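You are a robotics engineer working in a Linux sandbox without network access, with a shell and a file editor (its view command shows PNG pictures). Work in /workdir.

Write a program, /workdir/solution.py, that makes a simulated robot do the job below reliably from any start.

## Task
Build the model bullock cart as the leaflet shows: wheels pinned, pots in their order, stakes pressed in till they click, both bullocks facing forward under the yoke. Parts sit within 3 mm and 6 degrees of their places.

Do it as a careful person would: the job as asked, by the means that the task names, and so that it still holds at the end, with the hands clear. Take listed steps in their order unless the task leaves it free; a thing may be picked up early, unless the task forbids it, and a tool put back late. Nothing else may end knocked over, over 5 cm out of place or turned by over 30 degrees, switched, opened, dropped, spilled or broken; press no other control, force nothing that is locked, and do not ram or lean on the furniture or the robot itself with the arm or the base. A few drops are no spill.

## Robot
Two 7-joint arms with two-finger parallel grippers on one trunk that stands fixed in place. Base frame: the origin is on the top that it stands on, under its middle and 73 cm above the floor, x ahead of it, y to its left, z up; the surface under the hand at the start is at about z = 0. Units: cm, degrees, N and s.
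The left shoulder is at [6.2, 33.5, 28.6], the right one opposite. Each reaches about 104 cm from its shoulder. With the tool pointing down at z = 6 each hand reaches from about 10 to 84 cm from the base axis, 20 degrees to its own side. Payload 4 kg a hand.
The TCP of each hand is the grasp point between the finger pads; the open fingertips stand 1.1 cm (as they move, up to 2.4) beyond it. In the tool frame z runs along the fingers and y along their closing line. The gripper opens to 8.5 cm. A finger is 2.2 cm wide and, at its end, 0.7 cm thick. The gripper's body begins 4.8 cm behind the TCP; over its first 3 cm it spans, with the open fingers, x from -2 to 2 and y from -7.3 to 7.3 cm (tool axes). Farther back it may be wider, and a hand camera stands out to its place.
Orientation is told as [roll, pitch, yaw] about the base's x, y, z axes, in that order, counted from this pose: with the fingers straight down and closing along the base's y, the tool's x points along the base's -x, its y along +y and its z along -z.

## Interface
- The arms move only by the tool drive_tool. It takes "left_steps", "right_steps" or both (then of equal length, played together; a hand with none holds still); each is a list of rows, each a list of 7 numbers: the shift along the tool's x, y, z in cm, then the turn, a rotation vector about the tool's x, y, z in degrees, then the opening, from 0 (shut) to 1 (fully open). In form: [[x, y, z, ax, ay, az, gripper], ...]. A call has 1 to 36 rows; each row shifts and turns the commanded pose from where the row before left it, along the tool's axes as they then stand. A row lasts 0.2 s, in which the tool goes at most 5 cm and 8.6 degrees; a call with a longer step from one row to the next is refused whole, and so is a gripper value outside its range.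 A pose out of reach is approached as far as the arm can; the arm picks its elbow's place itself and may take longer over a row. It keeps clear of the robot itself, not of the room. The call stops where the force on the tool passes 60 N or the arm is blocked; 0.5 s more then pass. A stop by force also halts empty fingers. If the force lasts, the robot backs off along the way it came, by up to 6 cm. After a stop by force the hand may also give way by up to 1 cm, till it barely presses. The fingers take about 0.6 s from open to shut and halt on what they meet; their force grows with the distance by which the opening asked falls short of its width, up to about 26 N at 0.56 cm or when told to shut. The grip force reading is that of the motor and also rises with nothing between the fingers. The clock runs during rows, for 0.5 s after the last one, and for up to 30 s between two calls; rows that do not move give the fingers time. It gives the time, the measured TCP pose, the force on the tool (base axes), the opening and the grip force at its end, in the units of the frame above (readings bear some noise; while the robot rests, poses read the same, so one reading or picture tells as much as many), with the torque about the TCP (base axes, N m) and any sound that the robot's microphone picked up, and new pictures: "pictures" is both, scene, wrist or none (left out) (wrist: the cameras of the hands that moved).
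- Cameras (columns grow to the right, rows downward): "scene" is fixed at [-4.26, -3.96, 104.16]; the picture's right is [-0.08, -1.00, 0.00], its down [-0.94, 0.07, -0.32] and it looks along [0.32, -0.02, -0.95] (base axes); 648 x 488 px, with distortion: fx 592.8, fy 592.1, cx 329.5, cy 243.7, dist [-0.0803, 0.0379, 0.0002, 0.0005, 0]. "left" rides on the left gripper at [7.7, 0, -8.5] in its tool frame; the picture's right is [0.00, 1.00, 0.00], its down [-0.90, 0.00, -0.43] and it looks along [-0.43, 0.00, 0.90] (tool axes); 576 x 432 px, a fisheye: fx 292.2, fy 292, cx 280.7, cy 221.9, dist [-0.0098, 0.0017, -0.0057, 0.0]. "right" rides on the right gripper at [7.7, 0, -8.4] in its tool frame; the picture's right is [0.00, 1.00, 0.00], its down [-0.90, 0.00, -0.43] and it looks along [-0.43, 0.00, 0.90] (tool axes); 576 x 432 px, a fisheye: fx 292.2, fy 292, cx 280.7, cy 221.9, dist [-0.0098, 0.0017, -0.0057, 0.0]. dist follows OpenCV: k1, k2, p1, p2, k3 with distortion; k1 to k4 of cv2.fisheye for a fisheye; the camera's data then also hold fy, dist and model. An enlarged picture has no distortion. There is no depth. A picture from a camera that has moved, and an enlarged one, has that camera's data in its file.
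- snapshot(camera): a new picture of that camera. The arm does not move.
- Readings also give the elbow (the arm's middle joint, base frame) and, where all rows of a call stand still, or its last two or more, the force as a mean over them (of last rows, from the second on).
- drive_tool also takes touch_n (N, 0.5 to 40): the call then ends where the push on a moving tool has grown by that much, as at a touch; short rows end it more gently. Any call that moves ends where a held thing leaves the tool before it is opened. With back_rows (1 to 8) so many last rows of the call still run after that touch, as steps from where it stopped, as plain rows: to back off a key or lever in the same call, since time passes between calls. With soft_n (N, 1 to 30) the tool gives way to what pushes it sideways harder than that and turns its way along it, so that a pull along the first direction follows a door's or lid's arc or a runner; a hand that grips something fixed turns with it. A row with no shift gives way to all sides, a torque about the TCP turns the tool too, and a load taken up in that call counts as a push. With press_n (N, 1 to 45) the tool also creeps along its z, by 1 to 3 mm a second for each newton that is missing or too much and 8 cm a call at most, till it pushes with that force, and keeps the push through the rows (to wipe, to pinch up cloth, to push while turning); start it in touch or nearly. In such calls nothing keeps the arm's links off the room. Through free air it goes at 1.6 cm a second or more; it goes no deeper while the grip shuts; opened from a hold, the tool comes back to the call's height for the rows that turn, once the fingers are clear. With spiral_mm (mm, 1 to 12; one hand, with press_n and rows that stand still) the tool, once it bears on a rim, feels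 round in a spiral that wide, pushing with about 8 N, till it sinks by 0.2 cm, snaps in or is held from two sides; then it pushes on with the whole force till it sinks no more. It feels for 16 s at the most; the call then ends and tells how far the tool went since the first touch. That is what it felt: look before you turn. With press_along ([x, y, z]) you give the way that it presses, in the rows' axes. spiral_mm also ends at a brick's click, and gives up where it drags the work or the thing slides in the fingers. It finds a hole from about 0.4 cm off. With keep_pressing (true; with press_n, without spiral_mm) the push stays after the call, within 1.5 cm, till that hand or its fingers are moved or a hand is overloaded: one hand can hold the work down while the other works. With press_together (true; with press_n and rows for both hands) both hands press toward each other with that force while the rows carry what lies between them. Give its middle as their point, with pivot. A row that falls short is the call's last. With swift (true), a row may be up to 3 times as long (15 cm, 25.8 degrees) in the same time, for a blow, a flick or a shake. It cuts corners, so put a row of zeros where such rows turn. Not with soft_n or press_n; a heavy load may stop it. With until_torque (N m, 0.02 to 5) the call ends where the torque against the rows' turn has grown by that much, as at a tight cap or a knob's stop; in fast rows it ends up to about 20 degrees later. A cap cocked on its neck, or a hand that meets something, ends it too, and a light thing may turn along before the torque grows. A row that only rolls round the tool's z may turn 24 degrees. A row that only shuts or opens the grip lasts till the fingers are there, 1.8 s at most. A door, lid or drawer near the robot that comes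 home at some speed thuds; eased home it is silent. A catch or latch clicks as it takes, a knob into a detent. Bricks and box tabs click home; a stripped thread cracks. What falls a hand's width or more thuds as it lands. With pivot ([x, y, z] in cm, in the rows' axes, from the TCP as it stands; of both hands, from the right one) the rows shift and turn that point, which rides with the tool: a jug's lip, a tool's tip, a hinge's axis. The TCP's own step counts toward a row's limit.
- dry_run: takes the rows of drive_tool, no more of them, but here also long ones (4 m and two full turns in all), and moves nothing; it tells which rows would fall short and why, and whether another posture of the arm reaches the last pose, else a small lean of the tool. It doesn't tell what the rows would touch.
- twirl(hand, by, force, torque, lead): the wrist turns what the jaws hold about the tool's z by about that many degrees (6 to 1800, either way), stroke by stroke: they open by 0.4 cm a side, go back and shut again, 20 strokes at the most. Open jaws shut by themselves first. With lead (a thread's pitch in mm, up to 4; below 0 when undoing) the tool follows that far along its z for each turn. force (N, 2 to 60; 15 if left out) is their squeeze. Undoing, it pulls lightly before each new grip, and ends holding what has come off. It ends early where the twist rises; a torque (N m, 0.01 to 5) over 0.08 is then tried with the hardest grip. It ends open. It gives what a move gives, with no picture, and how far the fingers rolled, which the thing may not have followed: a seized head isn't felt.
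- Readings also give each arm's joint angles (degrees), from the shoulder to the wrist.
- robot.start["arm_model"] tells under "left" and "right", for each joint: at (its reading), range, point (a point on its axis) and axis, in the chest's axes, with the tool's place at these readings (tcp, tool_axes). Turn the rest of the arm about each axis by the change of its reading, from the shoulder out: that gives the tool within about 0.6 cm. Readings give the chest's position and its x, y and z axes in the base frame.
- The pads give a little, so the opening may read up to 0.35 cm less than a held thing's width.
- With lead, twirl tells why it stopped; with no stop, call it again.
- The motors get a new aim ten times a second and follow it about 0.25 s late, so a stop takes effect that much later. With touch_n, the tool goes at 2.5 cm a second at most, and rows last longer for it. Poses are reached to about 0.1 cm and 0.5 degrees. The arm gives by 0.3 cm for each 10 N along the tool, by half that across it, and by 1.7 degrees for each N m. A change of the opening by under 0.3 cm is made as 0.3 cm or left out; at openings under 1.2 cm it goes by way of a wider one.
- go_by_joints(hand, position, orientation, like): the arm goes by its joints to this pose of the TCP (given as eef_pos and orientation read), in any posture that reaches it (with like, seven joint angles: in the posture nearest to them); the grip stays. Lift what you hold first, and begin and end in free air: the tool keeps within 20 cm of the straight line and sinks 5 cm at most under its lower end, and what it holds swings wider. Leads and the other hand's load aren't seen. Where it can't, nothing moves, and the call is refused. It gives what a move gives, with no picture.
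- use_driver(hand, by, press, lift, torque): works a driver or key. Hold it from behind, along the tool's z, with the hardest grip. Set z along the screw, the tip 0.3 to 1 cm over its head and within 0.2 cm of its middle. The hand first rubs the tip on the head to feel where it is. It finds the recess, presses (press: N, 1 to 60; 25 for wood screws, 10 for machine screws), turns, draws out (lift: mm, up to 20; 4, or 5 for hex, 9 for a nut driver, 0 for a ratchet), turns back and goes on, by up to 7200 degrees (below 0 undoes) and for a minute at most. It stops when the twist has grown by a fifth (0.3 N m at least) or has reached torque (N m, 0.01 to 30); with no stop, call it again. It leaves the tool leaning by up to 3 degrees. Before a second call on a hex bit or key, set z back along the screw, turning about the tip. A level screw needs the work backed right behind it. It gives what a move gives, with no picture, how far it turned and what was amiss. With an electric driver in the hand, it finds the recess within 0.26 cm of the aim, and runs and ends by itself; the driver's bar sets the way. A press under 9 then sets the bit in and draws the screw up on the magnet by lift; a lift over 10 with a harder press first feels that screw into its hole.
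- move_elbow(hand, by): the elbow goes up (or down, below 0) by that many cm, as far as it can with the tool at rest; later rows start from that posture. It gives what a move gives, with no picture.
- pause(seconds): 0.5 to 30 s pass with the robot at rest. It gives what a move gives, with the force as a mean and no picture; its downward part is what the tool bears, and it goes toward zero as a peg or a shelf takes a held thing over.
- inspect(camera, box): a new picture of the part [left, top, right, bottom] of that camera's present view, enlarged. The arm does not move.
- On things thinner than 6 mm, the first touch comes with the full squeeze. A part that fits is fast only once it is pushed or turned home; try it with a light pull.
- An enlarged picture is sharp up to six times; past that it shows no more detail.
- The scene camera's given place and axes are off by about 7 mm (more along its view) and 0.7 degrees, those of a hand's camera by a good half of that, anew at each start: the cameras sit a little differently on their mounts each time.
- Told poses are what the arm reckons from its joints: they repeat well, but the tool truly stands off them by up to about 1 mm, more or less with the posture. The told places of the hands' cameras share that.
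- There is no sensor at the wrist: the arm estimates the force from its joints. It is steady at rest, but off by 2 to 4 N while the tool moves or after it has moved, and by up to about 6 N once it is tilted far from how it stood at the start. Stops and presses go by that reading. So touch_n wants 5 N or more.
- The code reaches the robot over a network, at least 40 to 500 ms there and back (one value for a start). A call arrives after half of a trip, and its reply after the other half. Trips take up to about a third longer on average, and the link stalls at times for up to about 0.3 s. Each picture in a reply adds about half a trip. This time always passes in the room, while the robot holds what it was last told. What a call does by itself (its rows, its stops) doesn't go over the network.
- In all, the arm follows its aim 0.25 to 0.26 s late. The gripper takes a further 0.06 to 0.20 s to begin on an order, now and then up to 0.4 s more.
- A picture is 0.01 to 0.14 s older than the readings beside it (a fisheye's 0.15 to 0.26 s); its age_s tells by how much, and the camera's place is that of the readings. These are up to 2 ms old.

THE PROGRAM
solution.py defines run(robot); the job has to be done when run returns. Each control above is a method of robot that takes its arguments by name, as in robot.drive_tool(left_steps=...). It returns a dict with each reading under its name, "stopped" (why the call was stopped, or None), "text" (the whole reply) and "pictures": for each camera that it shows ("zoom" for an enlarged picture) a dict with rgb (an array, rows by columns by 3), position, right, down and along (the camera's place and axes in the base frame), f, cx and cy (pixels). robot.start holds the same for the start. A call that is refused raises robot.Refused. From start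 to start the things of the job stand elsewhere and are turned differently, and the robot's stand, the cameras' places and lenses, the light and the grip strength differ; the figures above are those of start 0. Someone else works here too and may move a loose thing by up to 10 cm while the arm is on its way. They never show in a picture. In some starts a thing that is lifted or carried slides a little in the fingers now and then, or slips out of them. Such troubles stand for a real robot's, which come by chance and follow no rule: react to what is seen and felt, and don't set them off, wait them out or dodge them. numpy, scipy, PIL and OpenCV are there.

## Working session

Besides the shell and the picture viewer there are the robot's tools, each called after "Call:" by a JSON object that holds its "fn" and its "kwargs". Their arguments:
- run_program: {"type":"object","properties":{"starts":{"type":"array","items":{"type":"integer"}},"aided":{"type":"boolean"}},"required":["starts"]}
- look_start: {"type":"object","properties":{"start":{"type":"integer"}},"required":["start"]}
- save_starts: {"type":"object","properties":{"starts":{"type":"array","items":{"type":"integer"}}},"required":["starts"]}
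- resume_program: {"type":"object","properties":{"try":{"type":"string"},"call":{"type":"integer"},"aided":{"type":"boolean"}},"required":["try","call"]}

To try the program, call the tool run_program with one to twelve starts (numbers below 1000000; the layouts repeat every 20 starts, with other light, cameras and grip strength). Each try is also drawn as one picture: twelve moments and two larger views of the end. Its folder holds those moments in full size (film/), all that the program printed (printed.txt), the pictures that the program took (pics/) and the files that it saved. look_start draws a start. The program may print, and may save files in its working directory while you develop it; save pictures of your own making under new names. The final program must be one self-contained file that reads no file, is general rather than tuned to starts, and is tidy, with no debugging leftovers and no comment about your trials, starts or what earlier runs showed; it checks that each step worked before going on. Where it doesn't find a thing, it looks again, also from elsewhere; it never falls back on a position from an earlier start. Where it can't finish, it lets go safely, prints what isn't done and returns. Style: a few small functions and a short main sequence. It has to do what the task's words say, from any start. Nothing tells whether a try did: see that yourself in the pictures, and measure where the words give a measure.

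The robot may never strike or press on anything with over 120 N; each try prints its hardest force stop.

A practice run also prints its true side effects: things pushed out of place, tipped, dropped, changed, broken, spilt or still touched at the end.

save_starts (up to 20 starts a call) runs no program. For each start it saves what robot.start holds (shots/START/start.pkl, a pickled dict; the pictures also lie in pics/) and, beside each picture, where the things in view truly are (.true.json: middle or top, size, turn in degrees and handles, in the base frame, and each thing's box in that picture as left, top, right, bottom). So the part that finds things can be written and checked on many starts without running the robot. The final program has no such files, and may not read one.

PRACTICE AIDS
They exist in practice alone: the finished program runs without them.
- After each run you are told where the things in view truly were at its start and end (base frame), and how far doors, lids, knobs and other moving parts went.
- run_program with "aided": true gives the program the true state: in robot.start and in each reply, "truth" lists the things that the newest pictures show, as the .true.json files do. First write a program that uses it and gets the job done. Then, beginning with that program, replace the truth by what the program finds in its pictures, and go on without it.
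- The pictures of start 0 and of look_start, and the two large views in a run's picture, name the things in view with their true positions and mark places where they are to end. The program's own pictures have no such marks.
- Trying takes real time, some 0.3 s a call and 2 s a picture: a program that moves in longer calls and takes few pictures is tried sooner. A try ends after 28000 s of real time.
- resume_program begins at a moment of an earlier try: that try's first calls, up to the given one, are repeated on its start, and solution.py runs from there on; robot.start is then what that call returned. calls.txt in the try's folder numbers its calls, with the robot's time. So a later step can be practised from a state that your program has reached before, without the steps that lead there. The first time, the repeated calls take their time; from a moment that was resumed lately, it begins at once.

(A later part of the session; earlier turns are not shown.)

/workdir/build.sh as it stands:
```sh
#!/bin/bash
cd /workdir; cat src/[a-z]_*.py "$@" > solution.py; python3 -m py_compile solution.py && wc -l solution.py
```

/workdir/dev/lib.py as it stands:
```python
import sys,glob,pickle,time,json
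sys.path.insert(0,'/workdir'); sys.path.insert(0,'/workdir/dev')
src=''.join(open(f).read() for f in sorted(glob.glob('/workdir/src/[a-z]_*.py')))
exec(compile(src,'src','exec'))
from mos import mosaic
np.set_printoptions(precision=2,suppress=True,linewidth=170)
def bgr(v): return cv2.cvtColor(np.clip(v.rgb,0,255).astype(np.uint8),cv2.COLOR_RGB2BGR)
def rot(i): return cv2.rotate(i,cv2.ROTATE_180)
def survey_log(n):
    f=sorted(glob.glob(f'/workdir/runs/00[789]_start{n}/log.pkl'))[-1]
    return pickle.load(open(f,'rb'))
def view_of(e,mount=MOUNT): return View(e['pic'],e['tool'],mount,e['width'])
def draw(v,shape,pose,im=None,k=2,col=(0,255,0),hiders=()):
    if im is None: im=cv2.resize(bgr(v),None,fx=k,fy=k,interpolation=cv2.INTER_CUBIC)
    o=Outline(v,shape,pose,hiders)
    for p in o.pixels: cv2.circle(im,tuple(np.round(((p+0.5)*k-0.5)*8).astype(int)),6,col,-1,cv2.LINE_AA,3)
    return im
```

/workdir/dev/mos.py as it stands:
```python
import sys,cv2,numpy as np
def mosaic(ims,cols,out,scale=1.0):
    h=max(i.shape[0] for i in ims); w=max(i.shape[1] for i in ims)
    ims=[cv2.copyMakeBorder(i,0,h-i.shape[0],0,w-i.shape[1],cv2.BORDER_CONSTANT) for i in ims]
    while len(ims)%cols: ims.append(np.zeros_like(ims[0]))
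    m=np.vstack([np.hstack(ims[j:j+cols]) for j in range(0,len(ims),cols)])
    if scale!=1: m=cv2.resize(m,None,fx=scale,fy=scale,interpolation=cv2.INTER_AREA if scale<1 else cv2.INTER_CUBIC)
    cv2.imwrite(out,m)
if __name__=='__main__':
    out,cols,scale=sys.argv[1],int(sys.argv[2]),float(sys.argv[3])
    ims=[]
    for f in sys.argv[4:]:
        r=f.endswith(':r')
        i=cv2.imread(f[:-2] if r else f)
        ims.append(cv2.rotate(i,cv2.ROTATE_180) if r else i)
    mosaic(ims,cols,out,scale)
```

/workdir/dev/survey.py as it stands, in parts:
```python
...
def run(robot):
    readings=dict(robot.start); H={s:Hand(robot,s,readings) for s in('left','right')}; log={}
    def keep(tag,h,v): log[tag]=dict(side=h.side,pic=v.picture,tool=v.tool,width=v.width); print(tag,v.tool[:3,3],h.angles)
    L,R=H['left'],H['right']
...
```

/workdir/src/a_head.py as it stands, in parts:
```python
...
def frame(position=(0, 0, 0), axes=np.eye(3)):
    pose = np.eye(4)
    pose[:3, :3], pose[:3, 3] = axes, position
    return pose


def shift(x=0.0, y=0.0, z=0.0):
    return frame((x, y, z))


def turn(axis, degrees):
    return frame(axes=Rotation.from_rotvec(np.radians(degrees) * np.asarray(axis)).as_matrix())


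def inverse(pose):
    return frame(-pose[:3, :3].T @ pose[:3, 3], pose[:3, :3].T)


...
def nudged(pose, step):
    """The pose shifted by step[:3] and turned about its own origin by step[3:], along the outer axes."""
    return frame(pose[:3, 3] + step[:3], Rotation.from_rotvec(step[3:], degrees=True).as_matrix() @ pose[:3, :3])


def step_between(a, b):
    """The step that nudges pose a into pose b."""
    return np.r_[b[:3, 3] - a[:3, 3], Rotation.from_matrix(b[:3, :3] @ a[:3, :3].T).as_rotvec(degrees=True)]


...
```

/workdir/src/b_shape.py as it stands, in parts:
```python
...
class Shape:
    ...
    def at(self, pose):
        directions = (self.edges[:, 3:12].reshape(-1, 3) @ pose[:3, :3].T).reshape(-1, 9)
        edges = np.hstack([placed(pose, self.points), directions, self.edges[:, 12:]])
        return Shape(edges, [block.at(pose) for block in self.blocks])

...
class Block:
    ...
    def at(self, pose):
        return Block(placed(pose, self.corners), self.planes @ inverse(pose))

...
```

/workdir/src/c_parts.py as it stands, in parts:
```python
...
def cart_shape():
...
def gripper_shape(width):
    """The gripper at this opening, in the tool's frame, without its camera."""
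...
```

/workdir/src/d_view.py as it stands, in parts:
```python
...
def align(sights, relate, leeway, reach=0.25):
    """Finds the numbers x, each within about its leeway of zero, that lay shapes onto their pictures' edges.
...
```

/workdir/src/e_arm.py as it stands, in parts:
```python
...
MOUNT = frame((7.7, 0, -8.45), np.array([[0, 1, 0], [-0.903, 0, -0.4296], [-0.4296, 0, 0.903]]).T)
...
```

View /workdir/v/s0.png

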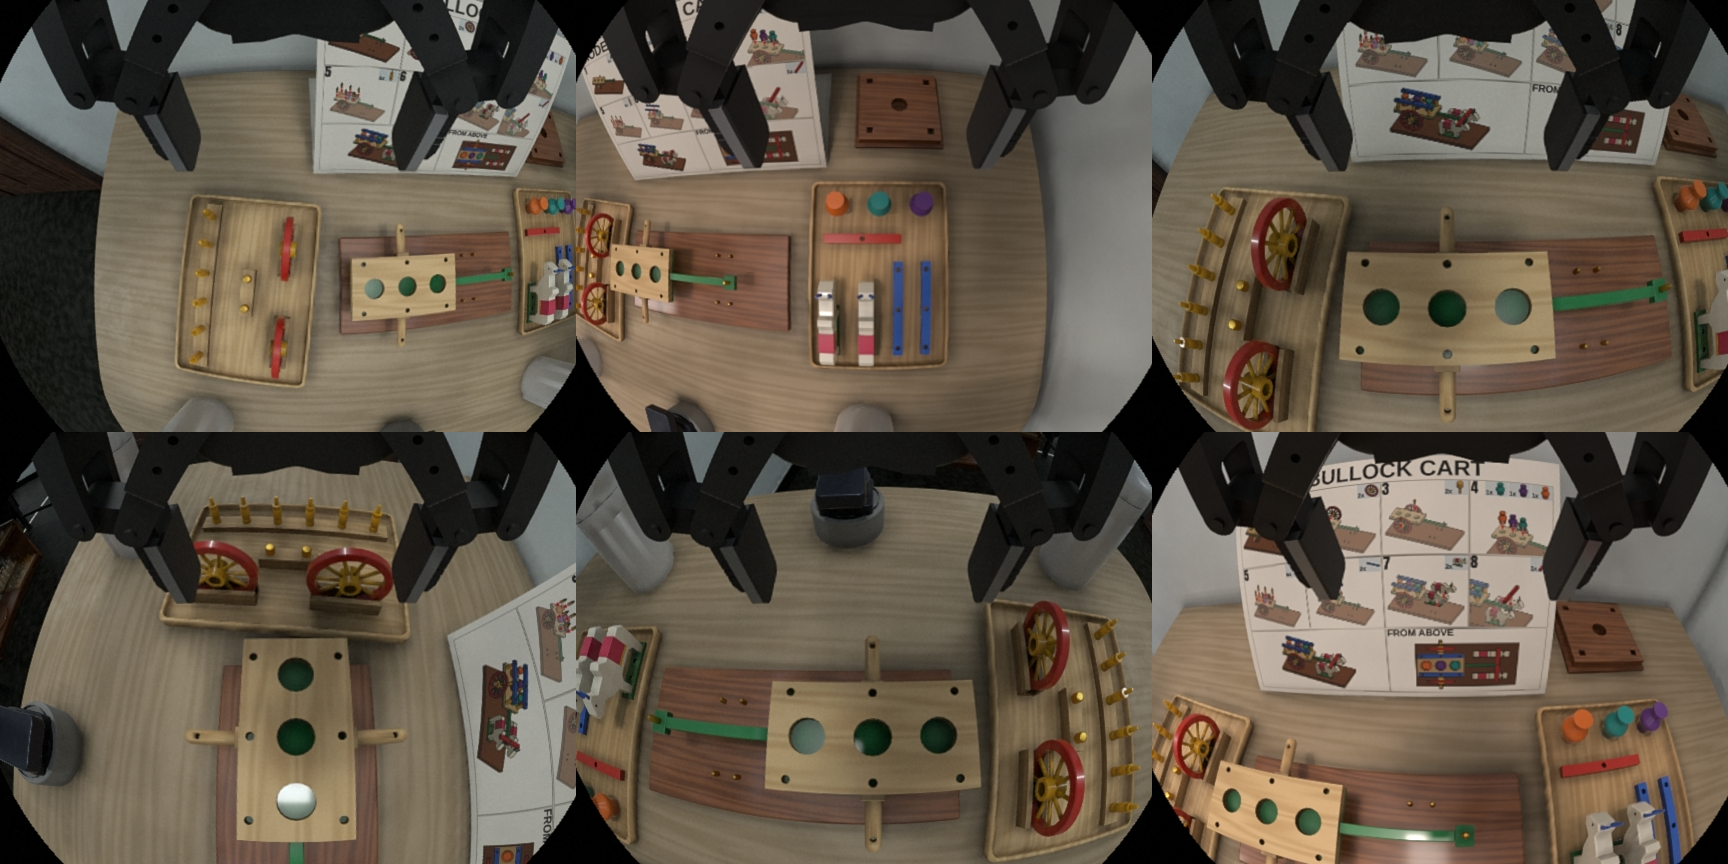

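View /workdir/v/s2.png

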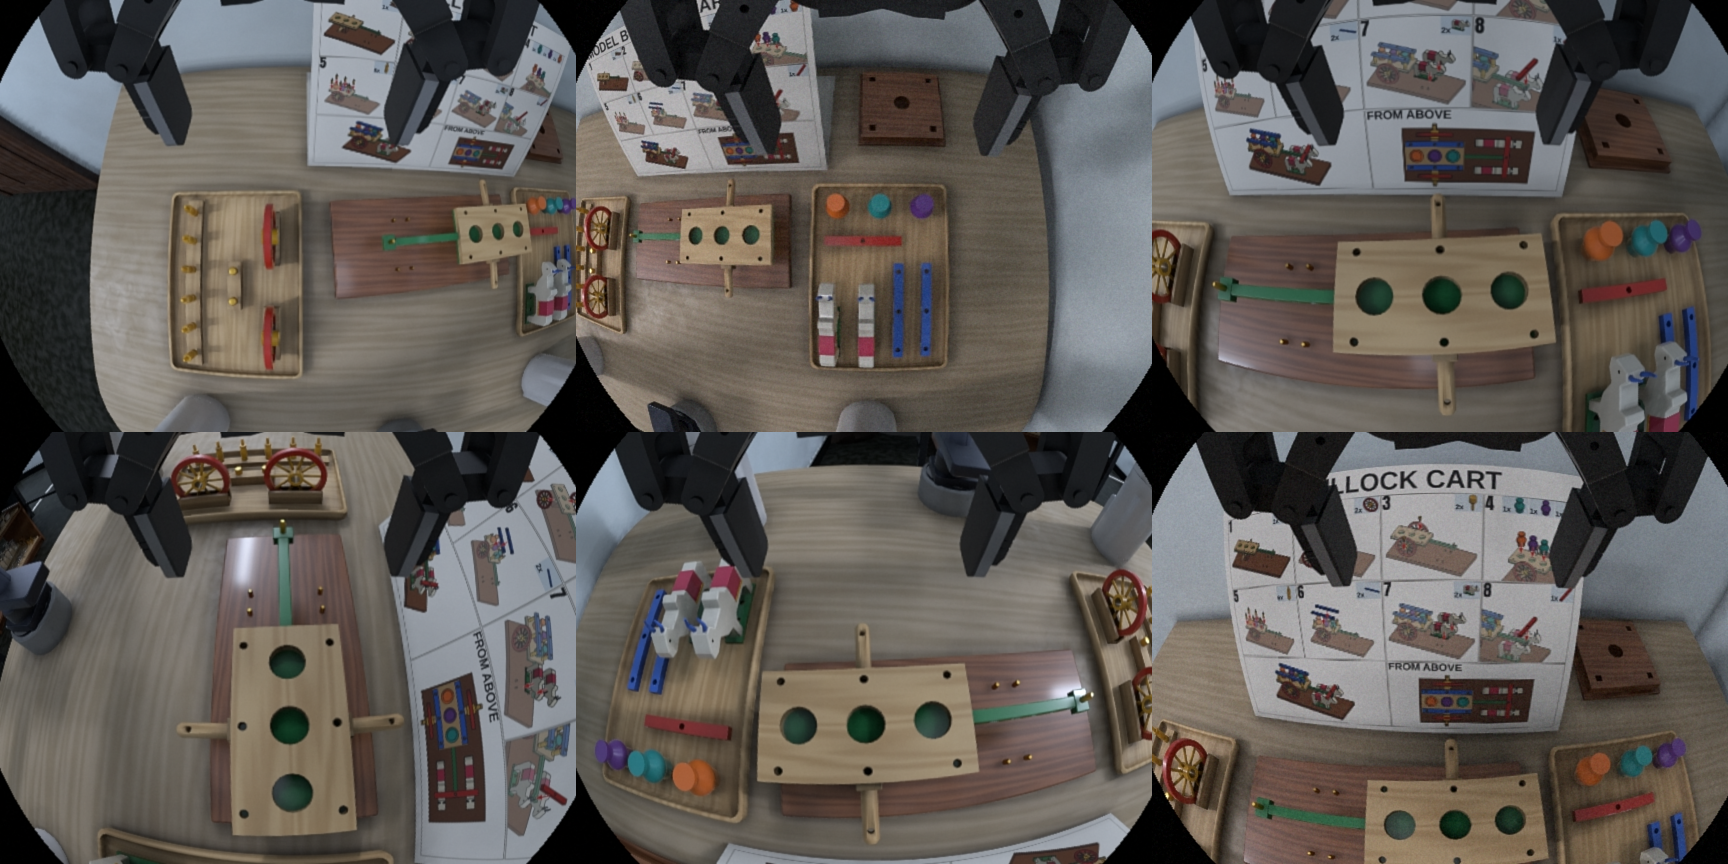

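```bash
cd /workdir && sed -i 's/; print(tag,v.tool\[:3,3\],h.angles)//' dev/survey.py && ./build.sh dev/survey.py
```

```text
597 solution.py
```

Call:
{"fn": "run_program", "kwargs": {"starts": [1,3,4,5,6,7,8,9,10], "aided": true}}

```text
start 1: the program ran to its end; ended at 99 s after 38 calls; force stops 0; side effects: none; picture: runs/008_start1/film.png
truly, at the start (base frame, cm): cart body middle [35.4, -4.0, 4.8], turned -83.0 degrees; cart wheel middle [23.8, 20.3, 5.1], turned 2.0 degrees; brass linchpin middle [28.4, 25.9, 2.2], turned 2.0 degrees; side rail middle [26.5, -42.3, 1.1], turned 3.0 degrees; toy bullock middle [24.6, -33.6, 5.1], turned 3.0 degrees; cart wheel middle [37.8, 20.7, 5.1], turned 2.0 degrees; brass linchpin middle [32.8, 26.0, 2.2], turned 2.0 degrees; side rail middle [26.2, -38.2, 1.1], turned 3.0 degrees; toy bullock middle [24.3, -28.4, 5.1], turned 3.0 degrees; orange pot middle [41.3, -28.4, 3.1], turned 3.0 degrees; purple pot middle [41.9, -40.7, 3.1], turned 3.0 degrees; teal pot middle [41.6, -34.5, 3.1], turned 3.0 degrees; red yoke middle [36.6, -32.3, 1.1], turned 3.0 degrees; yellow stake middle [19.5, 32.3, 3.5], turned 2.0 degrees; yellow stake middle [23.8, 32.5, 3.5], turned 2.0 degrees; yellow stake middle [28.2, 32.6, 3.5], turned 2.0 degrees
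truly, at the end (base frame, cm): cart body middle [35.4, -4.0, 4.8], turned -83.0 degrees; cart wheel middle [23.8, 20.3, 5.1], turned 2.0 degrees; brass linchpin middle [28.4, 25.9, 2.2], turned 2.0 degrees; side rail middle [26.5, -42.3, 1.1], turned 3.0 degrees; toy bullock middle [24.6, -33.6, 5.1], turned 3.0 degrees; cart wheel middle [37.8, 20.7, 5.1], turned 2.0 degrees; brass linchpin middle [32.8, 26.0, 2.2], turned 2.0 degrees; side rail middle [26.2, -38.2, 1.1], turned 3.0 degrees; toy bullock middle [24.3, -28.4, 5.1], turned 3.0 degrees; orange pot middle [41.3, -28.4, 3.1], turned 3.0 degrees; purple pot middle [41.9, -40.7, 3.1], turned 3.0 degrees; teal pot middle [41.6, -34.5, 3.1], turned 3.0 degrees; red yoke middle [36.6, -32.3, 1.1], turned 3.0 degrees; yellow stake middle [19.5, 32.3, 3.5], turned 2.0 degrees; yellow stake middle [23.8, 32.5, 3.5], turned 2.0 degrees; yellow stake middle [28.2, 32.6, 3.5], turned 2.0 degrees

start 3: the program ran to its end; ended at 114 s after 38 calls; force stops 0; side effects: none; picture: runs/008_start3/film.png
truly, at the start (base frame, cm): cart body middle [35.5, 0.6, 4.8], turned -96.0 degrees; cart wheel middle [29.7, 25.7, 5.1], turned 2.0 degrees; brass linchpin middle [34.3, 31.4, 2.2], turned 2.0 degrees; side rail middle [31.7, -39.5, 1.1], turned 5.0 degrees; toy bullock middle [29.5, -30.9, 5.1], turned 5.0 degrees; cart wheel middle [43.7, 26.2, 5.1], turned 2.0 degrees; brass linchpin middle [38.7, 31.5, 2.2], turned 2.0 degrees; side rail middle [31.3, -35.3, 1.1], turned 5.0 degrees; toy bullock middle [29.0, -25.7, 5.1], turned 5.0 degrees; orange pot middle [46.0, -25.1, 3.1], turned 5.0 degrees; purple pot middle [47.0, -37.4, 3.1], turned 5.0 degrees; teal pot middle [46.5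, -31.2, 3.1], turned 5.0 degrees; red yoke middle [41.4, -29.2, 1.1], turned 5.0 degrees; yellow stake middle [25.3, 37.7, 3.5], turned 2.0 degrees; yellow stake middle [29.7, 37.9, 3.5], turned 2.0 degrees; yellow stake middle [34.1, 38.1, 3.5], turned 2.0 degrees
truly, at the end (base frame, cm): cart body middle [35.5, 0.6, 4.8], turned -96.0 degrees; cart wheel middle [29.7, 25.7, 5.1], turned 2.0 degrees; brass linchpin middle [34.3, 31.4, 2.2], turned 2.0 degrees; side rail middle [31.7, -39.5, 1.1], turned 5.0 degrees; toy bullock middle [29.5, -30.9, 5.1], turned 5.0 degrees; cart wheel middle [43.7, 26.2, 5.1], turned 2.0 degrees; brass linchpin middle [38.7, 31.5, 2.2], turned 2.0 degrees; side rail middle [31.3, -35.3, 1.1], turned 5.0 degrees; toy bullock middle [29.0, -25.7, 5.1], turned 5.0 degrees; orange pot middle [46.0, -25.1, 3.1], turned 5.0 degrees; purple pot middle [47.0, -37.4, 3.1], turned 5.0 degrees; teal pot middle [46.5, -31.2, 3.1], turned 5.0 degrees; red yoke middle [41.4, -29.2, 1.1], turned 5.0 degrees; yellow stake middle [25.3, 37.7, 3.5], turned 2.0 degrees; yellow stake middle [29.7, 37.9, 3.5], turned 2.0 degrees; yellow stake middle [34.1, 38.1, 3.5], turned 2.0 degrees

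start 4: the program ran to its end; ended at 107 s after 38 calls; force stops 0; side effects: none; picture: runs/008_start4/film.png
truly, at the start (base frame, cm): cart body middle [36.1, -14.9, 4.8], turned -94.0 degrees; cart wheel middle [29.8, 9.2, 5.1], turned 5.0 degrees; brass linchpin middle [34.1, 15.1, 2.2], turned 5.0 degrees; side rail middle [31.7, -54.5, 1.1], turned 5.0 degrees; toy bullock middle [29.5, -45.9, 5.1], turned 5.0 degrees; cart wheel middle [43.7, 10.5, 5.1], turned 5.0 degrees; brass linchpin middle [38.4, 15.5, 2.2], turned 5.0 degrees; side rail middle [31.3, -50.3, 1.1], turned 5.0 degrees; toy bullock middle [29.1, -40.7, 5.1], turned 5.0 degrees; orange pot middle [46.0, -40.1, 3.1], turned 5.0 degrees; purple pot middle [47.1, -52.4, 3.1], turned 5.0 degrees; teal pot middle [46.6, -46.2, 3.1], turned 5.0 degrees; red yoke middle [41.5, -44.2, 1.1], turned 5.0 degrees; yellow stake middle [24.7, 20.9, 3.5], turned 5.0 degrees; yellow stake middle [29.0, 21.4, 3.5], turned 5.0 degrees; yellow stake middle [33.4, 21.8, 3.5], turned 5.0 degrees
truly, at the end (base frame, cm): cart body middle [36.1, -14.9, 4.8], turned -94.0 degrees; cart wheel middle [29.8, 9.2, 5.1], turned 5.0 degrees; brass linchpin middle [34.1, 15.1, 2.2], turned 5.0 degrees; side rail middle [31.7, -54.5, 1.1], turned 5.0 degrees; toy bullock middle [29.5, -45.9, 5.1], turned 5.0 degrees; cart wheel middle [43.7, 10.5, 5.1], turned 5.0 degrees; brass linchpin middle [38.4, 15.5, 2.2], turned 5.0 degrees; side rail middle [31.3, -50.3, 1.1], turned 5.0 degrees; toy bullock middle [29.1, -40.7, 5.1], turned 5.0 degrees; orange pot middle [46.0, -40.1, 3.1], turned 5.0 degrees; purple pot middle [47.1, -52.4, 3.1], turned 5.0 degrees; teal pot middle [46.6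, -46.2, 3.1], turned 5.0 degrees; red yoke middle [41.5, -44.2, 1.1], turned 5.0 degrees; yellow stake middle [24.7, 20.9, 3.5], turned 5.0 degrees; yellow stake middle [29.0, 21.4, 3.5], turned 5.0 degrees; yellow stake middle [33.4, 21.8, 3.5], turned 5.0 degrees

start 5: the program ran to its end; ended at 118 s after 38 calls; force stops 0; side effects: none; picture: runs/008_start5/film.png
truly, at the start (base frame, cm): cart body middle [32.0, 0.3, 4.8], turned -102.0 degrees; cart wheel middle [24.8, 24.8, 5.1], turned 0.0 degrees; brass linchpin middle [29.6, 30.3, 2.2], turned 0.0 degrees; side rail middle [25.9, -37.3, 1.1], turned 1.0 degrees; toy bullock middle [24.3, -28.5, 5.1], turned 1.0 degrees; cart wheel middle [38.8, 24.8, 5.1], turned 0.0 degrees; brass linchpin middle [34.0, 30.3, 2.2], turned 0.0 degrees; side rail middle [25.8, -33.1, 1.1], turned 1.0 degrees; toy bullock middle [24.2, -23.3, 5.1], turned 1.0 degrees; orange pot middle [41.2, -23.9, 3.1], turned 1.0 degrees; purple pot middle [41.3, -36.3, 3.1], turned 1.0 degrees; teal pot middle [41.3, -30.1, 3.1], turned 1.0 degrees; red yoke middle [36.3, -27.6, 1.1], turned 1.0 degrees; yellow stake middle [20.8, 37.0, 3.5], turned 0.0 degrees; yellow stake middle [25.2, 37.0, 3.5], turned 0.0 degrees; yellow stake middle [29.6, 37.0, 3.5], turned 0.0 degrees
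truly, at the end (base frame, cm): cart body middle [32.0, 0.3, 4.8], turned -102.0 degrees; cart wheel middle [24.8, 24.8, 5.1], turned 0.0 degrees; brass linchpin middle [29.6, 30.3, 2.2], turned 0.0 degrees; side rail middle [25.9, -37.3, 1.1], turned 1.0 degrees; toy bullock middle [24.3, -28.5, 5.1], turned 1.0 degrees; cart wheel middle [38.8, 24.8, 5.1], turned 0.0 degrees; brass linchpin middle [34.0, 30.3, 2.2], turned 0.0 degrees; side rail middle [25.8, -33.1, 1.1], turned 1.0 degrees; toy bullock middle [24.2, -23.3, 5.1], turned 1.0 degrees; orange pot middle [41.2, -23.9, 3.1], turned 1.0 degrees; purple pot middle [41.3, -36.3, 3.1], turned 1.0 degrees; teal pot middle [41.3, -30.1, 3.1], turned 1.0 degrees; red yoke middle [36.3, -27.6, 1.1], turned 1.0 degrees; yellow stake middle [20.8, 37.0, 3.5], turned 0.0 degrees; yellow stake middle [25.2, 37.0, 3.5], turned 0.0 degrees; yellow stake middle [29.6, 37.0, 3.5], turned 0.0 degrees

start 6: the program ran to its end; ended at 106 s after 38 calls; force stops 0; side effects: none; picture: runs/008_start6/film.png
truly, at the start (base frame, cm): cart body middle [37.1, -3.7, 4.8], turned -87.0 degrees; cart wheel middle [28.2, 20.7, 5.1], turned -1.0 degrees; brass linchpin middle [33.1, 26.1, 2.2], turned -1.0 degrees; side rail middle [31.3, -41.6, 1.1], turned -1.0 degrees; toy bullock middle [29.9, -32.8, 5.1], turned -1.0 degrees; cart wheel middle [42.2, 20.5, 5.1], turned -1.0 degrees; brass linchpin middle [37.5, 26.1, 2.2], turned -1.0 degrees; side rail middle [31.3, -37.4, 1.1], turned -1.0 degrees; toy bullock middle [30.0, -27.6, 5.1], turned -1.0 degrees; orange pot middle [46.9, -28.6, 3.1], turned -1.0 degrees; purple pot middle [46.8, -41.0, 3.1], turned -1.0 degrees; teal pot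 middle [46.8, -34.8, 3.1], turned -1.0 degrees; red yoke middle [42.0, -32.2, 1.1], turned -1.0 degrees; yellow stake middle [24.5, 33.0, 3.5], turned -1.0 degrees; yellow stake middle [28.9, 32.9, 3.5], turned -1.0 degrees; yellow stake middle [33.3, 32.8, 3.5], turned -1.0 degrees
truly, at the end (base frame, cm): cart body middle [37.1, -3.7, 4.8], turned -87.0 degrees; cart wheel middle [28.2, 20.7, 5.1], turned -1.0 degrees; brass linchpin middle [33.1, 26.1, 2.2], turned -1.0 degrees; side rail middle [31.3, -41.6, 1.1], turned -1.0 degrees; toy bullock middle [29.9, -32.8, 5.1], turned -1.0 degrees; cart wheel middle [42.2, 20.5, 5.1], turned -1.0 degrees; brass linchpin middle [37.5, 26.1, 2.2], turned -1.0 degrees; side rail middle [31.3, -37.4, 1.1], turned -1.0 degrees; toy bullock middle [30.0, -27.6, 5.1], turned -1.0 degrees; orange pot middle [46.9, -28.6, 3.1], turned -1.0 degrees; purple pot middle [46.8, -41.0, 3.1], turned -1.0 degrees; teal pot middle [46.8, -34.8, 3.1], turned -1.0 degrees; red yoke middle [42.0, -32.2, 1.1], turned -1.0 degrees; yellow stake middle [24.5, 33.0, 3.5], turned -1.0 degrees; yellow stake middle [28.9, 32.9, 3.5], turned -1.0 degrees; yellow stake middle [33.3, 32.8, 3.5], turned -1.0 degrees

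start 7: the program ran to its end; ended at 99 s after 38 calls; force stops 0; side effects: none; picture: runs/008_start7/film.png
truly, at the start (base frame, cm): cart body middle [38.0, -13.1, 4.8], turned -90.0 degrees; cart wheel middle [27.6, 10.5, 5.1], turned -1.0 degrees; brass linchpin middle [32.5, 15.9, 2.2], turned -1.0 degrees; side rail middle [31.4, -54.5, 1.1], turned 7.0 degrees; toy bullock middle [29.0, -45.9, 5.1], turned 7.0 degrees; cart wheel middle [41.6, 10.2, 5.1], turned -1.0 degrees; brass linchpin middle [36.9, 15.8, 2.2], turned -1.0 degrees; side rail middle [30.9, -50.3, 1.1], turned 7.0 degrees; toy bullock middle [28.4, -40.7, 5.1], turned 7.0 degrees; orange pot middle [45.3, -39.6, 3.1], turned 7.0 degrees; purple pot middle [46.7, -51.9, 3.1], turned 7.0 degrees; teal pot middle [46.0, -45.7, 3.1], turned 7.0 degrees; red yoke middle [40.9, -43.8, 1.1], turned 7.0 degrees; yellow stake middle [23.8, 22.7, 3.5], turned -1.0 degrees; yellow stake middle [28.2, 22.7, 3.5], turned -1.0 degrees; yellow stake middle [32.6, 22.6, 3.5], turned -1.0 degrees
truly, at the end (base frame, cm): cart body middle [38.0, -13.1, 4.8], turned -90.0 degrees; cart wheel middle [27.6, 10.5, 5.1], turned -1.0 degrees; brass linchpin middle [32.5, 15.9, 2.2], turned -1.0 degrees; side rail middle [31.4, -54.5, 1.1], turned 7.0 degrees; toy bullock middle [29.0, -45.9, 5.1], turned 7.0 degrees; cart wheel middle [41.6, 10.2, 5.1], turned -1.0 degrees; brass linchpin middle [36.9, 15.8, 2.2], turned -1.0 degrees; side rail middle [30.9, -50.3, 1.1], turned 7.0 degrees; toy bullock middle [28.4, -40.7, 5.1], turned 7.0 degrees; orange pot middle [45.3, -39.6, 3.1], turned 7.0 degrees; purple pot middle [46.7, -51.9, 3.1], turned 7.0 degrees; teal pot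 middle [46.0, -45.7, 3.1], turned 7.0 degrees; red yoke middle [40.9, -43.8, 1.1], turned 7.0 degrees; yellow stake middle [23.8, 22.7, 3.5], turned -1.0 degrees; yellow stake middle [28.2, 22.7, 3.5], turned -1.0 degrees; yellow stake middle [32.6, 22.6, 3.5], turned -1.0 degrees

start 8: the program ran to its end; ended at 93 s after 38 calls; force stops 0; side effects: none; picture: runs/008_start8/film.png
truly, at the start (base frame, cm): cart body middle [34.5, -10.2, 4.8], turned -84.0 degrees; cart wheel middle [22.3, 14.8, 5.1], turned -3.0 degrees; brass linchpin middle [27.4, 20.1, 2.2], turned -3.0 degrees; side rail middle [26.8, -47.2, 1.1], turned 0.0 degrees; toy bullock middle [25.4, -38.4, 5.1], turned 0.0 degrees; cart wheel middle [36.3, 14.1, 5.1], turned -3.0 degrees; brass linchpin middle [31.8, 19.8, 2.2], turned -3.0 degrees; side rail middle [26.8, -43.0, 1.1], turned 0.0 degrees; toy bullock middle [25.4, -33.2, 5.1], turned 0.0 degrees; orange pot middle [42.3, -34.0, 3.1], turned 0.0 degrees; purple pot middle [42.3, -46.4, 3.1], turned 0.0 degrees; teal pot middle [42.3, -40.2, 3.1], turned 0.0 degrees; red yoke middle [37.4, -37.7, 1.1], turned 0.0 degrees; yellow stake middle [19.0, 27.2, 3.5], turned -3.0 degrees; yellow stake middle [23.4, 27.0, 3.5], turned -3.0 degrees; yellow stake middle [27.8, 26.7, 3.5], turned -3.0 degrees
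truly, at the end (base frame, cm): cart body middle [34.5, -10.2, 4.8], turned -84.0 degrees; cart wheel middle [22.3, 14.8, 5.1], turned -3.0 degrees; brass linchpin middle [27.4, 20.1, 2.2], turned -3.0 degrees; side rail middle [26.8, -47.2, 1.1], turned 0.0 degrees; toy bullock middle [25.4, -38.4, 5.1], turned 0.0 degrees; cart wheel middle [36.3, 14.1, 5.1], turned -3.0 degrees; brass linchpin middle [31.8, 19.8, 2.2], turned -3.0 degrees; side rail middle [26.8, -43.0, 1.1], turned 0.0 degrees; toy bullock middle [25.4, -33.2, 5.1], turned 0.0 degrees; orange pot middle [42.3, -34.0, 3.1], turned 0.0 degrees; purple pot middle [42.3, -46.4, 3.1], turned 0.0 degrees; teal pot middle [42.3, -40.2, 3.1], turned 0.0 degrees; red yoke middle [37.4, -37.7, 1.1], turned 0.0 degrees; yellow stake middle [19.0, 27.2, 3.5], turned -3.0 degrees; yellow stake middle [23.4, 27.0, 3.5], turned -3.0 degrees; yellow stake middle [27.8, 26.7, 3.5], turned -3.0 degrees

start 9: the program ran to its end; ended at 96 s after 38 calls; force stops 0; side effects: none; picture: runs/008_start9/film.png
truly, at the start (base frame, cm): cart body middle [28.5, -15.0, 4.8], turned -82.0 degrees; cart wheel middle [17.8, 11.3, 5.1], turned -4.0 degrees; brass linchpin middle [22.9, 16.4, 2.2], turned -4.0 degrees; side rail middle [21.8, -52.2, 1.1], turned 0.0 degrees; toy bullock middle [20.4, -43.4, 5.1], turned 0.0 degrees; cart wheel middle [31.7, 10.3, 5.1], turned -4.0 degrees; brass linchpin middle [27.3, 16.1, 2.2], turned -4.0 degrees; side rail middle [21.8, -48.0, 1.1], turned 0.0 degrees; toy bullock middle [20.4, -38.2, 5.1], turned 0.0 degrees; orange pot middle [37.3, -39.0, 3.1], turned 0.0 degrees; purple pot middle [37.3, -51.4, 3.1], turned 0.0 degrees; teal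 pot middle [37.3, -45.2, 3.1], turned 0.0 degrees; red yoke middle [32.4, -42.7, 1.1], turned 0.0 degrees; yellow stake middle [14.6, 23.7, 3.5], turned -4.0 degrees; yellow stake middle [19.0, 23.4, 3.5], turned -4.0 degrees; yellow stake middle [23.4, 23.1, 3.5], turned -4.0 degrees
truly, at the end (base frame, cm): cart body middle [28.5, -15.0, 4.8], turned -82.0 degrees; cart wheel middle [17.8, 11.3, 5.1], turned -4.0 degrees; brass linchpin middle [22.9, 16.4, 2.2], turned -4.0 degrees; side rail middle [21.8, -52.2, 1.1], turned 0.0 degrees; toy bullock middle [20.4, -43.4, 5.1], turned 0.0 degrees; cart wheel middle [31.7, 10.3, 5.1], turned -4.0 degrees; brass linchpin middle [27.3, 16.1, 2.2], turned -4.0 degrees; side rail middle [21.8, -48.0, 1.1], turned 0.0 degrees; toy bullock middle [20.4, -38.2, 5.1], turned 0.0 degrees; orange pot middle [37.3, -39.0, 3.1], turned 0.0 degrees; purple pot middle [37.3, -51.4, 3.1], turned 0.0 degrees; teal pot middle [37.3, -45.2, 3.1], turned 0.0 degrees; red yoke middle [32.4, -42.7, 1.1], turned 0.0 degrees; yellow stake middle [14.6, 23.7, 3.5], turned -4.0 degrees; yellow stake middle [19.0, 23.4, 3.5], turned -4.0 degrees; yellow stake middle [23.4, 23.1, 3.5], turned -4.0 degrees

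start 10: the program ran to its end; ended at 101 s after 38 calls; force stops 0; side effects: none; picture: runs/008_start10/film.png
truly, at the start (base frame, cm): cart body middle [37.5, -10.9, 4.8], turned -92.0 degrees; cart wheel middle [28.2, 15.3, 5.1], turned 0.0 degrees; brass linchpin middle [33.0, 20.8, 2.2], turned 0.0 degrees; side rail middle [30.5, -47.5, 1.1], turned 0.0 degrees; toy bullock middle [29.1, -38.7, 5.1], turned 0.0 degrees; cart wheel middle [42.2, 15.3, 5.1], turned 0.0 degrees; brass linchpin middle [37.4, 20.8, 2.2], turned 0.0 degrees; side rail middle [30.5, -43.3, 1.1], turned 0.0 degrees; toy bullock middle [29.1, -33.5, 5.1], turned 0.0 degrees; orange pot middle [46.1, -34.4, 3.1], turned 0.0 degrees; purple pot middle [46.0, -46.8, 3.1], turned 0.0 degrees; teal pot middle [46.0, -40.6, 3.1], turned 0.0 degrees; red yoke middle [41.1, -38.0, 1.1], turned 0.0 degrees; yellow stake middle [24.2, 27.5, 3.5], turned 0.0 degrees; yellow stake middle [28.6, 27.5, 3.5], turned 0.0 degrees; yellow stake middle [33.0, 27.5, 3.5], turned 0.0 degrees
truly, at the end (base frame, cm): cart body middle [37.5, -10.9, 4.8], turned -92.0 degrees; cart wheel middle [28.2, 15.3, 5.1], turned 0.0 degrees; brass linchpin middle [33.0, 20.8, 2.2], turned 0.0 degrees; side rail middle [30.5, -47.5, 1.1], turned 0.0 degrees; toy bullock middle [29.1, -38.7, 5.1], turned 0.0 degrees; cart wheel middle [42.2, 15.3, 5.1], turned 0.0 degrees; brass linchpin middle [37.4, 20.8, 2.2], turned 0.0 degrees; side rail middle [30.5, -43.3, 1.1], turned 0.0 degrees; toy bullock middle [29.1, -33.5, 5.1], turned 0.0 degrees; orange pot middle [46.1, -34.4, 3.1], turned 0.0 degrees; purple pot middle [46.0, -46.8, 3.1], turned 0.0 degrees; teal pot middle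 [46.0, -40.6, 3.1], turned 0.0 degrees; red yoke middle [41.1, -38.0, 1.1], turned 0.0 degrees; yellow stake middle [24.2, 27.5, 3.5], turned 0.0 degrees; yellow stake middle [28.6, 27.5, 3.5], turned 0.0 degrees; yellow stake middle [33.0, 27.5, 3.5], turned 0.0 degrees
```

```bash
cd /workdir && python3 - <<'E'
exec(open('/workdir/dev/lib.py').read())
ims=[]
for n in range(11):
    L=survey_log(n)
    ims.append(rot(bgr(view_of(L['leaf'])))[0:330,60:500])
mosaic(ims,4,f'/workdir/v/s.png')
E
```

```text
(no output)
```

View /workdir/v/s.png

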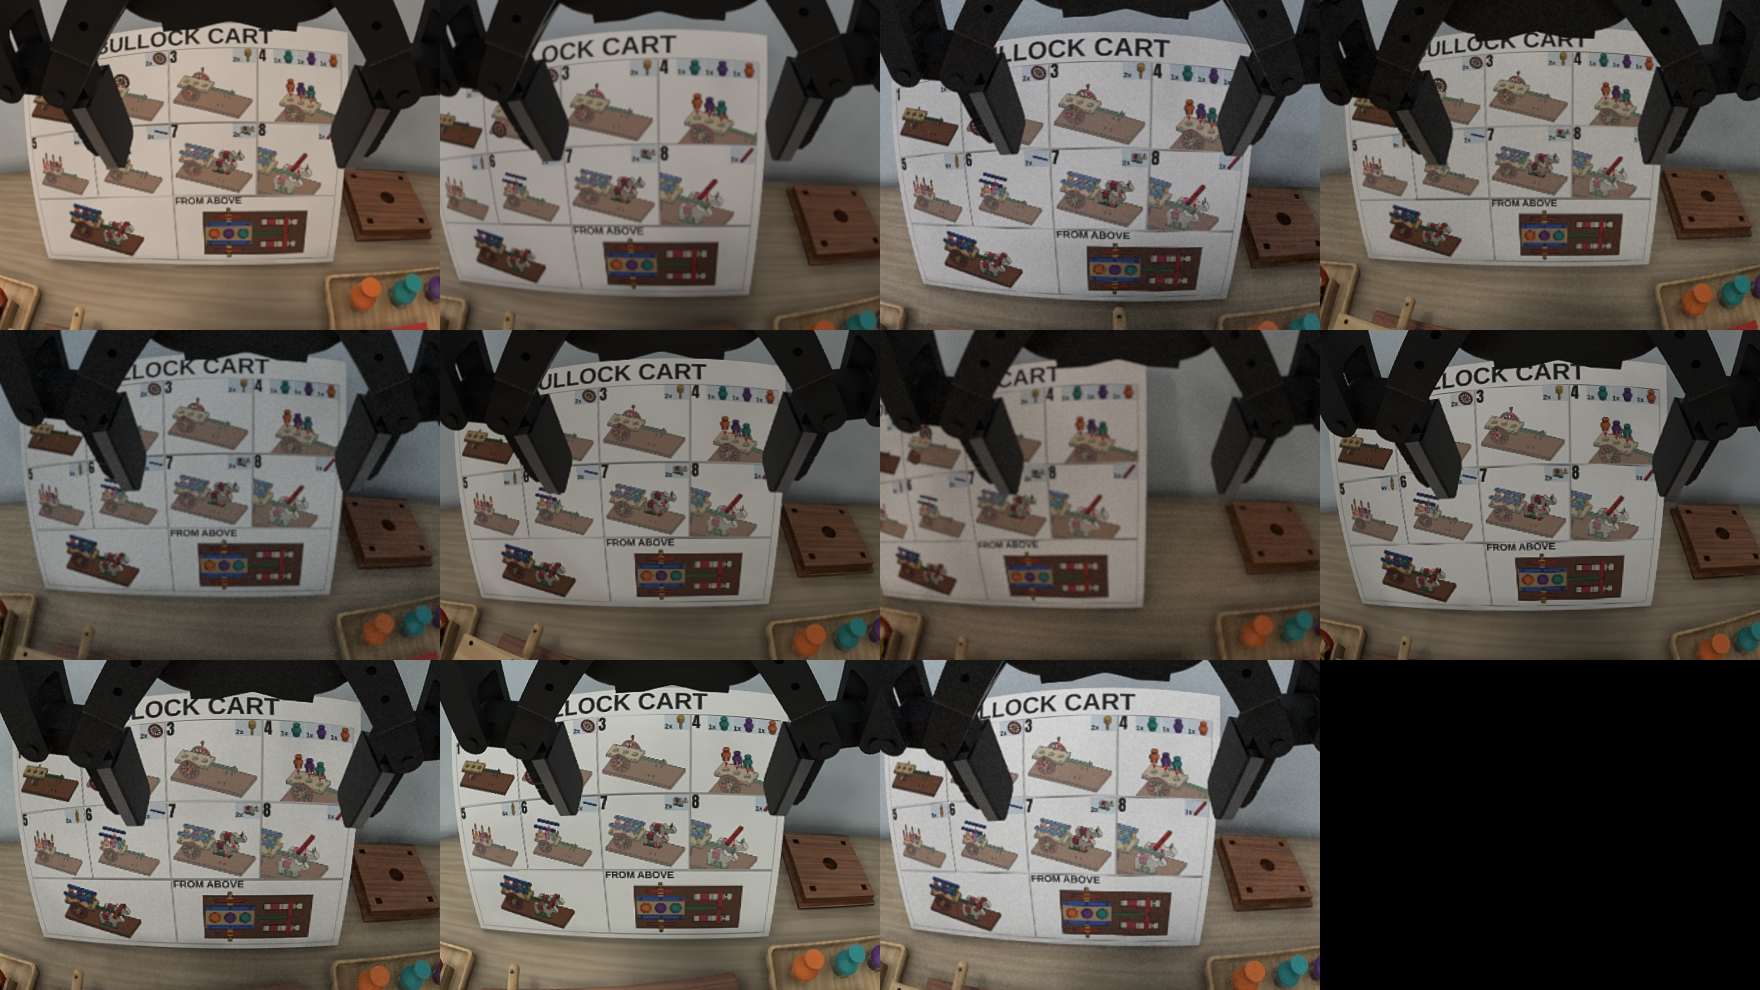

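```bash
cd /workdir && cat > dev/cal1.py <<'E'
exec(open('/workdir/dev/lib.py').read())
CART=cart_shape()
def truth_cart(L):
    c=[t for t in L['truth'] if t['name']=='cart body'][0]
    return shift(*c['centre'][:2],0.04)@turn(Z,c['yaw'])@shift(-8.5)
def calibrate(views,cart,mount,reach):
    jaws=gripper_shape(views[0].width)
    sights=[(v,CART,jaws.at(v.tool).blocks) for v in views]+[(v,jaws,()) for v in views[:1]]
    def relate(x):
        m=nudged(mount,x[:6]); c=nudged(cart,x[6:12])
        return [(nudged(v.tool,x[12+6*k:18+6*k])@m,c) for k,v in enumerate(views)]+[(m,np.eye(4))]
    lee=[.4]*3+[.5]*3+[1,1,.3,.1,.1,3]+([.04]*3+[.05]*3)*len(views)
    x,a,cov=align(sights,relate,lee,reach)
    return x,a,cov
if __name__=='__main__':
  for n in range(11):
    L=survey_log(n); C=truth_cart(L)
    for s in 'LR':
        t=time.time()
        views=[view_of(L[f'cal{s}{k}']) for k in range(3)]
        x,a,cov=calibrate(views,C,MOUNT,0.5)
        print(n,s,'mount',x[:6],'cart',x[6:12],'a %.2f'%a,'views',np.abs(x[12:]).reshape(3,2,3).max((0,2)),'sd',np.sqrt(np.diag(cov))[[0,1,2,6,7,8]],'%.1fs'%(time.time()-t))
E
python3 dev/cal1.py
```

```text
0 L mount [-0.35  0.01 -0.16 -0.28 -0.24  0.01] cart [-0.07  0.06 -0.    0.11  0.04  0.29] a 0.93 views [0.02 0.01] sd [0.01 0.03 0.03 0.03 0.03 0.04] 0.1s
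0 R mount [-0.5  -0.1   0.27  0.29 -0.19 -0.09] cart [-0.06  0.04  0.06  0.11 -0.02  0.26] a 0.94 views [0.02 0.02] sd [0.01 0.03 0.02 0.03 0.03 0.03] 0.1s
1 L mount [-0.32 -0.18  0.68  0.07 -0.34 -0.16] cart [ 0.09  0.02  0.07  0.09 -0.01 -0.37] a 0.93 views [0.03 0.02] sd [0.01 0.03 0.02 0.03 0.03 0.03] 0.1s
1 R mount [-0.23 -0.37  0.41  0.01 -0.21 -0.05] cart [ 0.08  0.01  0.08  0.08  0.01 -0.42] a 0.92 views [0.03 0.01] sd [0.01 0.03 0.03 0.03 0.03 0.03] 0.1s
2 L mount [ 0.49 -0.28  0.58  0.2  -0.43  0.07] cart [-0.09  0.03  0.04 -0.06  0.04 -0.39] a 0.93 views [0.01 0.04] sd [0.01 0.03 0.02 0.03 0.03 0.03] 0.1s
2 R mount [ 0.15  0.22  0.32 -0.13 -0.41 -0.35] cart [-0.04  0.02  0.07 -0.07 -0.   -0.39] a 0.94 views [0.01 0.03] sd [0.01 0.03 0.02 0.03 0.03 0.03] 0.1s
3 L mount [-0.51 -0.41  0.5   0.1  -0.31 -0.02] cart [-0.    0.06  0.06  0.1  -0.05  0.42] a 0.93 views [0.03 0.02] sd [0.01 0.03 0.02 0.03 0.03 0.03] 0.1s
3 R mount [ 0.14 -0.54 -0.35 -0.25 -0.43 -0.11] cart [-0.02  0.04  0.05  0.07 -0.03  0.33] a 0.93 views [0.01 0.02] sd [0.02 0.03 0.03 0.03 0.03 0.04] 0.1s
4 L mount [-0.12 -0.22 -0.29 -0.81 -0.33  0.24] cart [ 0.05  0.07  0.09  0.09 -0.02  0.39] a 0.92 views [0.03 0.01] sd [0.02 0.03 0.03 0.03 0.03 0.04] 0.1s
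4 R mount [ 0.1   0.32 -0.06  0.03 -0.29  0.18] cart [ 0.06  0.12  0.08  0.14 -0.05  0.34] a 0.91 views [0.03 0.02] sd [0.02 0.03 0.03 0.03 0.03 0.03] 0.1s
5 L mount [ 0.01  0.17  0.07 -0.13  0.17 -0.17] cart [-0.07 -0.01  0.08  0.08  0.02  0.11] a 0.93 views [0.04 0.01] sd [0.02 0.03 0.03 0.03 0.03 0.03] 0.1s
5 R mount [ 0.01 -0.27  0.03  0.23 -0.55  0.28] cart [ 0.   -0.13  0.05  0.02 -0.07  0.3 ] a 0.94 views [0.02 0.04] sd [0.02 0.03 0.02 0.03 0.03 0.03] 0.1s
6 L mount [ 0.26  0.34 -0.63 -0.28 -0.27  0.02] cart [ 0.   -0.    0.02  0.07  0.   -0.42] a 0.93 views [0.02 0.04] sd [0.02 0.03 0.03 0.03 0.03 0.04] 0.1s
6 R mount [-0.04  0.08 -0.26 -0.37  0.16  0.11] cart [ 0.05 -0.05  0.03  0.06  0.01 -0.42] a 0.87 views [0.03 0.03] sd [0.02 0.03 0.03 0.03 0.03 0.04] 0.1s
7 L mount [ 0.29  0.2  -0.41  0.26 -0.21 -0.27] cart [-0.02  0.07  0.05  0.07  0.02  0.03] a 0.93 views [0.01 0.02] sd [0.02 0.03 0.03 0.03 0.03 0.04] 0.1s
7 R mount [-0.28  0.12 -0.2  -0.3   0.24  0.46] cart [0.04 0.03 0.05 0.03 0.01 0.13] a 0.93 views [0.02 0.03] sd [0.02 0.03 0.03 0.03 0.03 0.03] 0.1s
8 L mount [-0.5  -0.14  0.36 -0.08 -0.46 -0.05] cart [-0.06 -0.02  0.09  0.03 -0.01  0.12] a 0.94 views [0.04 0.02] sd [0.01 0.03 0.02 0.03 0.03 0.03] 0.1s
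8 R mount [-0.09  0.43 -0.3   0.15 -0.1  -0.24] cart [-0.07  0.05  0.07  0.1   0.    0.14] a 0.94 views [0.04 0.02] sd [0.02 0.03 0.02 0.03 0.03 0.03] 0.1s
9 L mount [-0.15 -0.09  1.09  0.13 -0.39 -0.19] cart [ 0.03  0.03  0.08  0.09  0.03 -0.25] a 0.92 views [0.02 0.04] sd [0.01 0.03 0.02 0.03 0.03 0.03] 0.1s
9 R mount [ 0.64 -0.09 -0.47  0.07 -0.15 -0.15] cart [ 0.09  0.06  0.1   0.1  -0.01 -0.07] a 0.93 views [0.03 0.03] sd [0.02 0.03 0.03 0.03 0.03 0.04] 0.1s
10 L mount [-0.19  0.37  0.17 -0.13 -0.05  0.48] cart [ 0.04  0.03  0.06  0.07  0.01 -0.06] a 0.94 views [0.02 0.01] sd [0.01 0.03 0.03 0.03 0.03 0.03] 0.1s
10 R mount [-0.08 -0.21  0.31 -0.13 -0.45  0.15] cart [ 0.04  0.06  0.09  0.1  -0.02 -0.1 ] a 0.93 views [0.03 0.03] sd [0.01 0.03 0.02 0.03 0.03 0.03] 0.1s
```

```bash
cd /workdir && python3 - <<'E'
exec(open('/workdir/dev/lib.py').read())
exec(open('/workdir/dev/cal1.py').read().split("if __name__")[0])
for n in (0,3,6):
  L=survey_log(n)
  for t in ('calL0','calR1'):
    p=L[t]['pic']; cam=frame(p['position'],np.array([p['right'],p['down'],p['along']]).T)
    print(step_between(MOUNT,inverse(L[t]['tool'])@cam))
n=6
L=survey_log(n); C=truth_cart(L)
views=[view_of(L[f'calR{k}']) for k in range(3)]
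x,a,cov=calibrate(views,C,MOUNT,0.5)
m=nudged(MOUNT,x[:6]); c=nudged(C,x[6:12])
v=view_of(L['calR0'],m); im=draw(v,CART,c,hiders=gripper_shape(8.5).at(v.tool).blocks); im=draw(v,gripper_shape(v.width),v.tool,im,col=(0,255,255))
v=view_of(L['padR'],m); im2=draw(v,gripper_shape(v.width),v.tool,k=1.5,col=(0,255,255))
mosaic([rot(im),rot(im2)],2,'v/s.png',0.9)
E
```

```text
[-0.03 -0.01 -0.02 -0.04 -0.02  0.01]
[-0.06 -0.16 -0.02 -0.02 -0.13  0.03]
[-0.04  0.02 -0.03 -0.03 -0.    0.04]
[ 0.01  0.13 -0.05 -0.07 -0.18  0.01]
[-0.04  0.03  0.01 -0.06  0.11 -0.09]
[-0.08  0.19 -0.03 -0.09 -0.04 -0.05]
```

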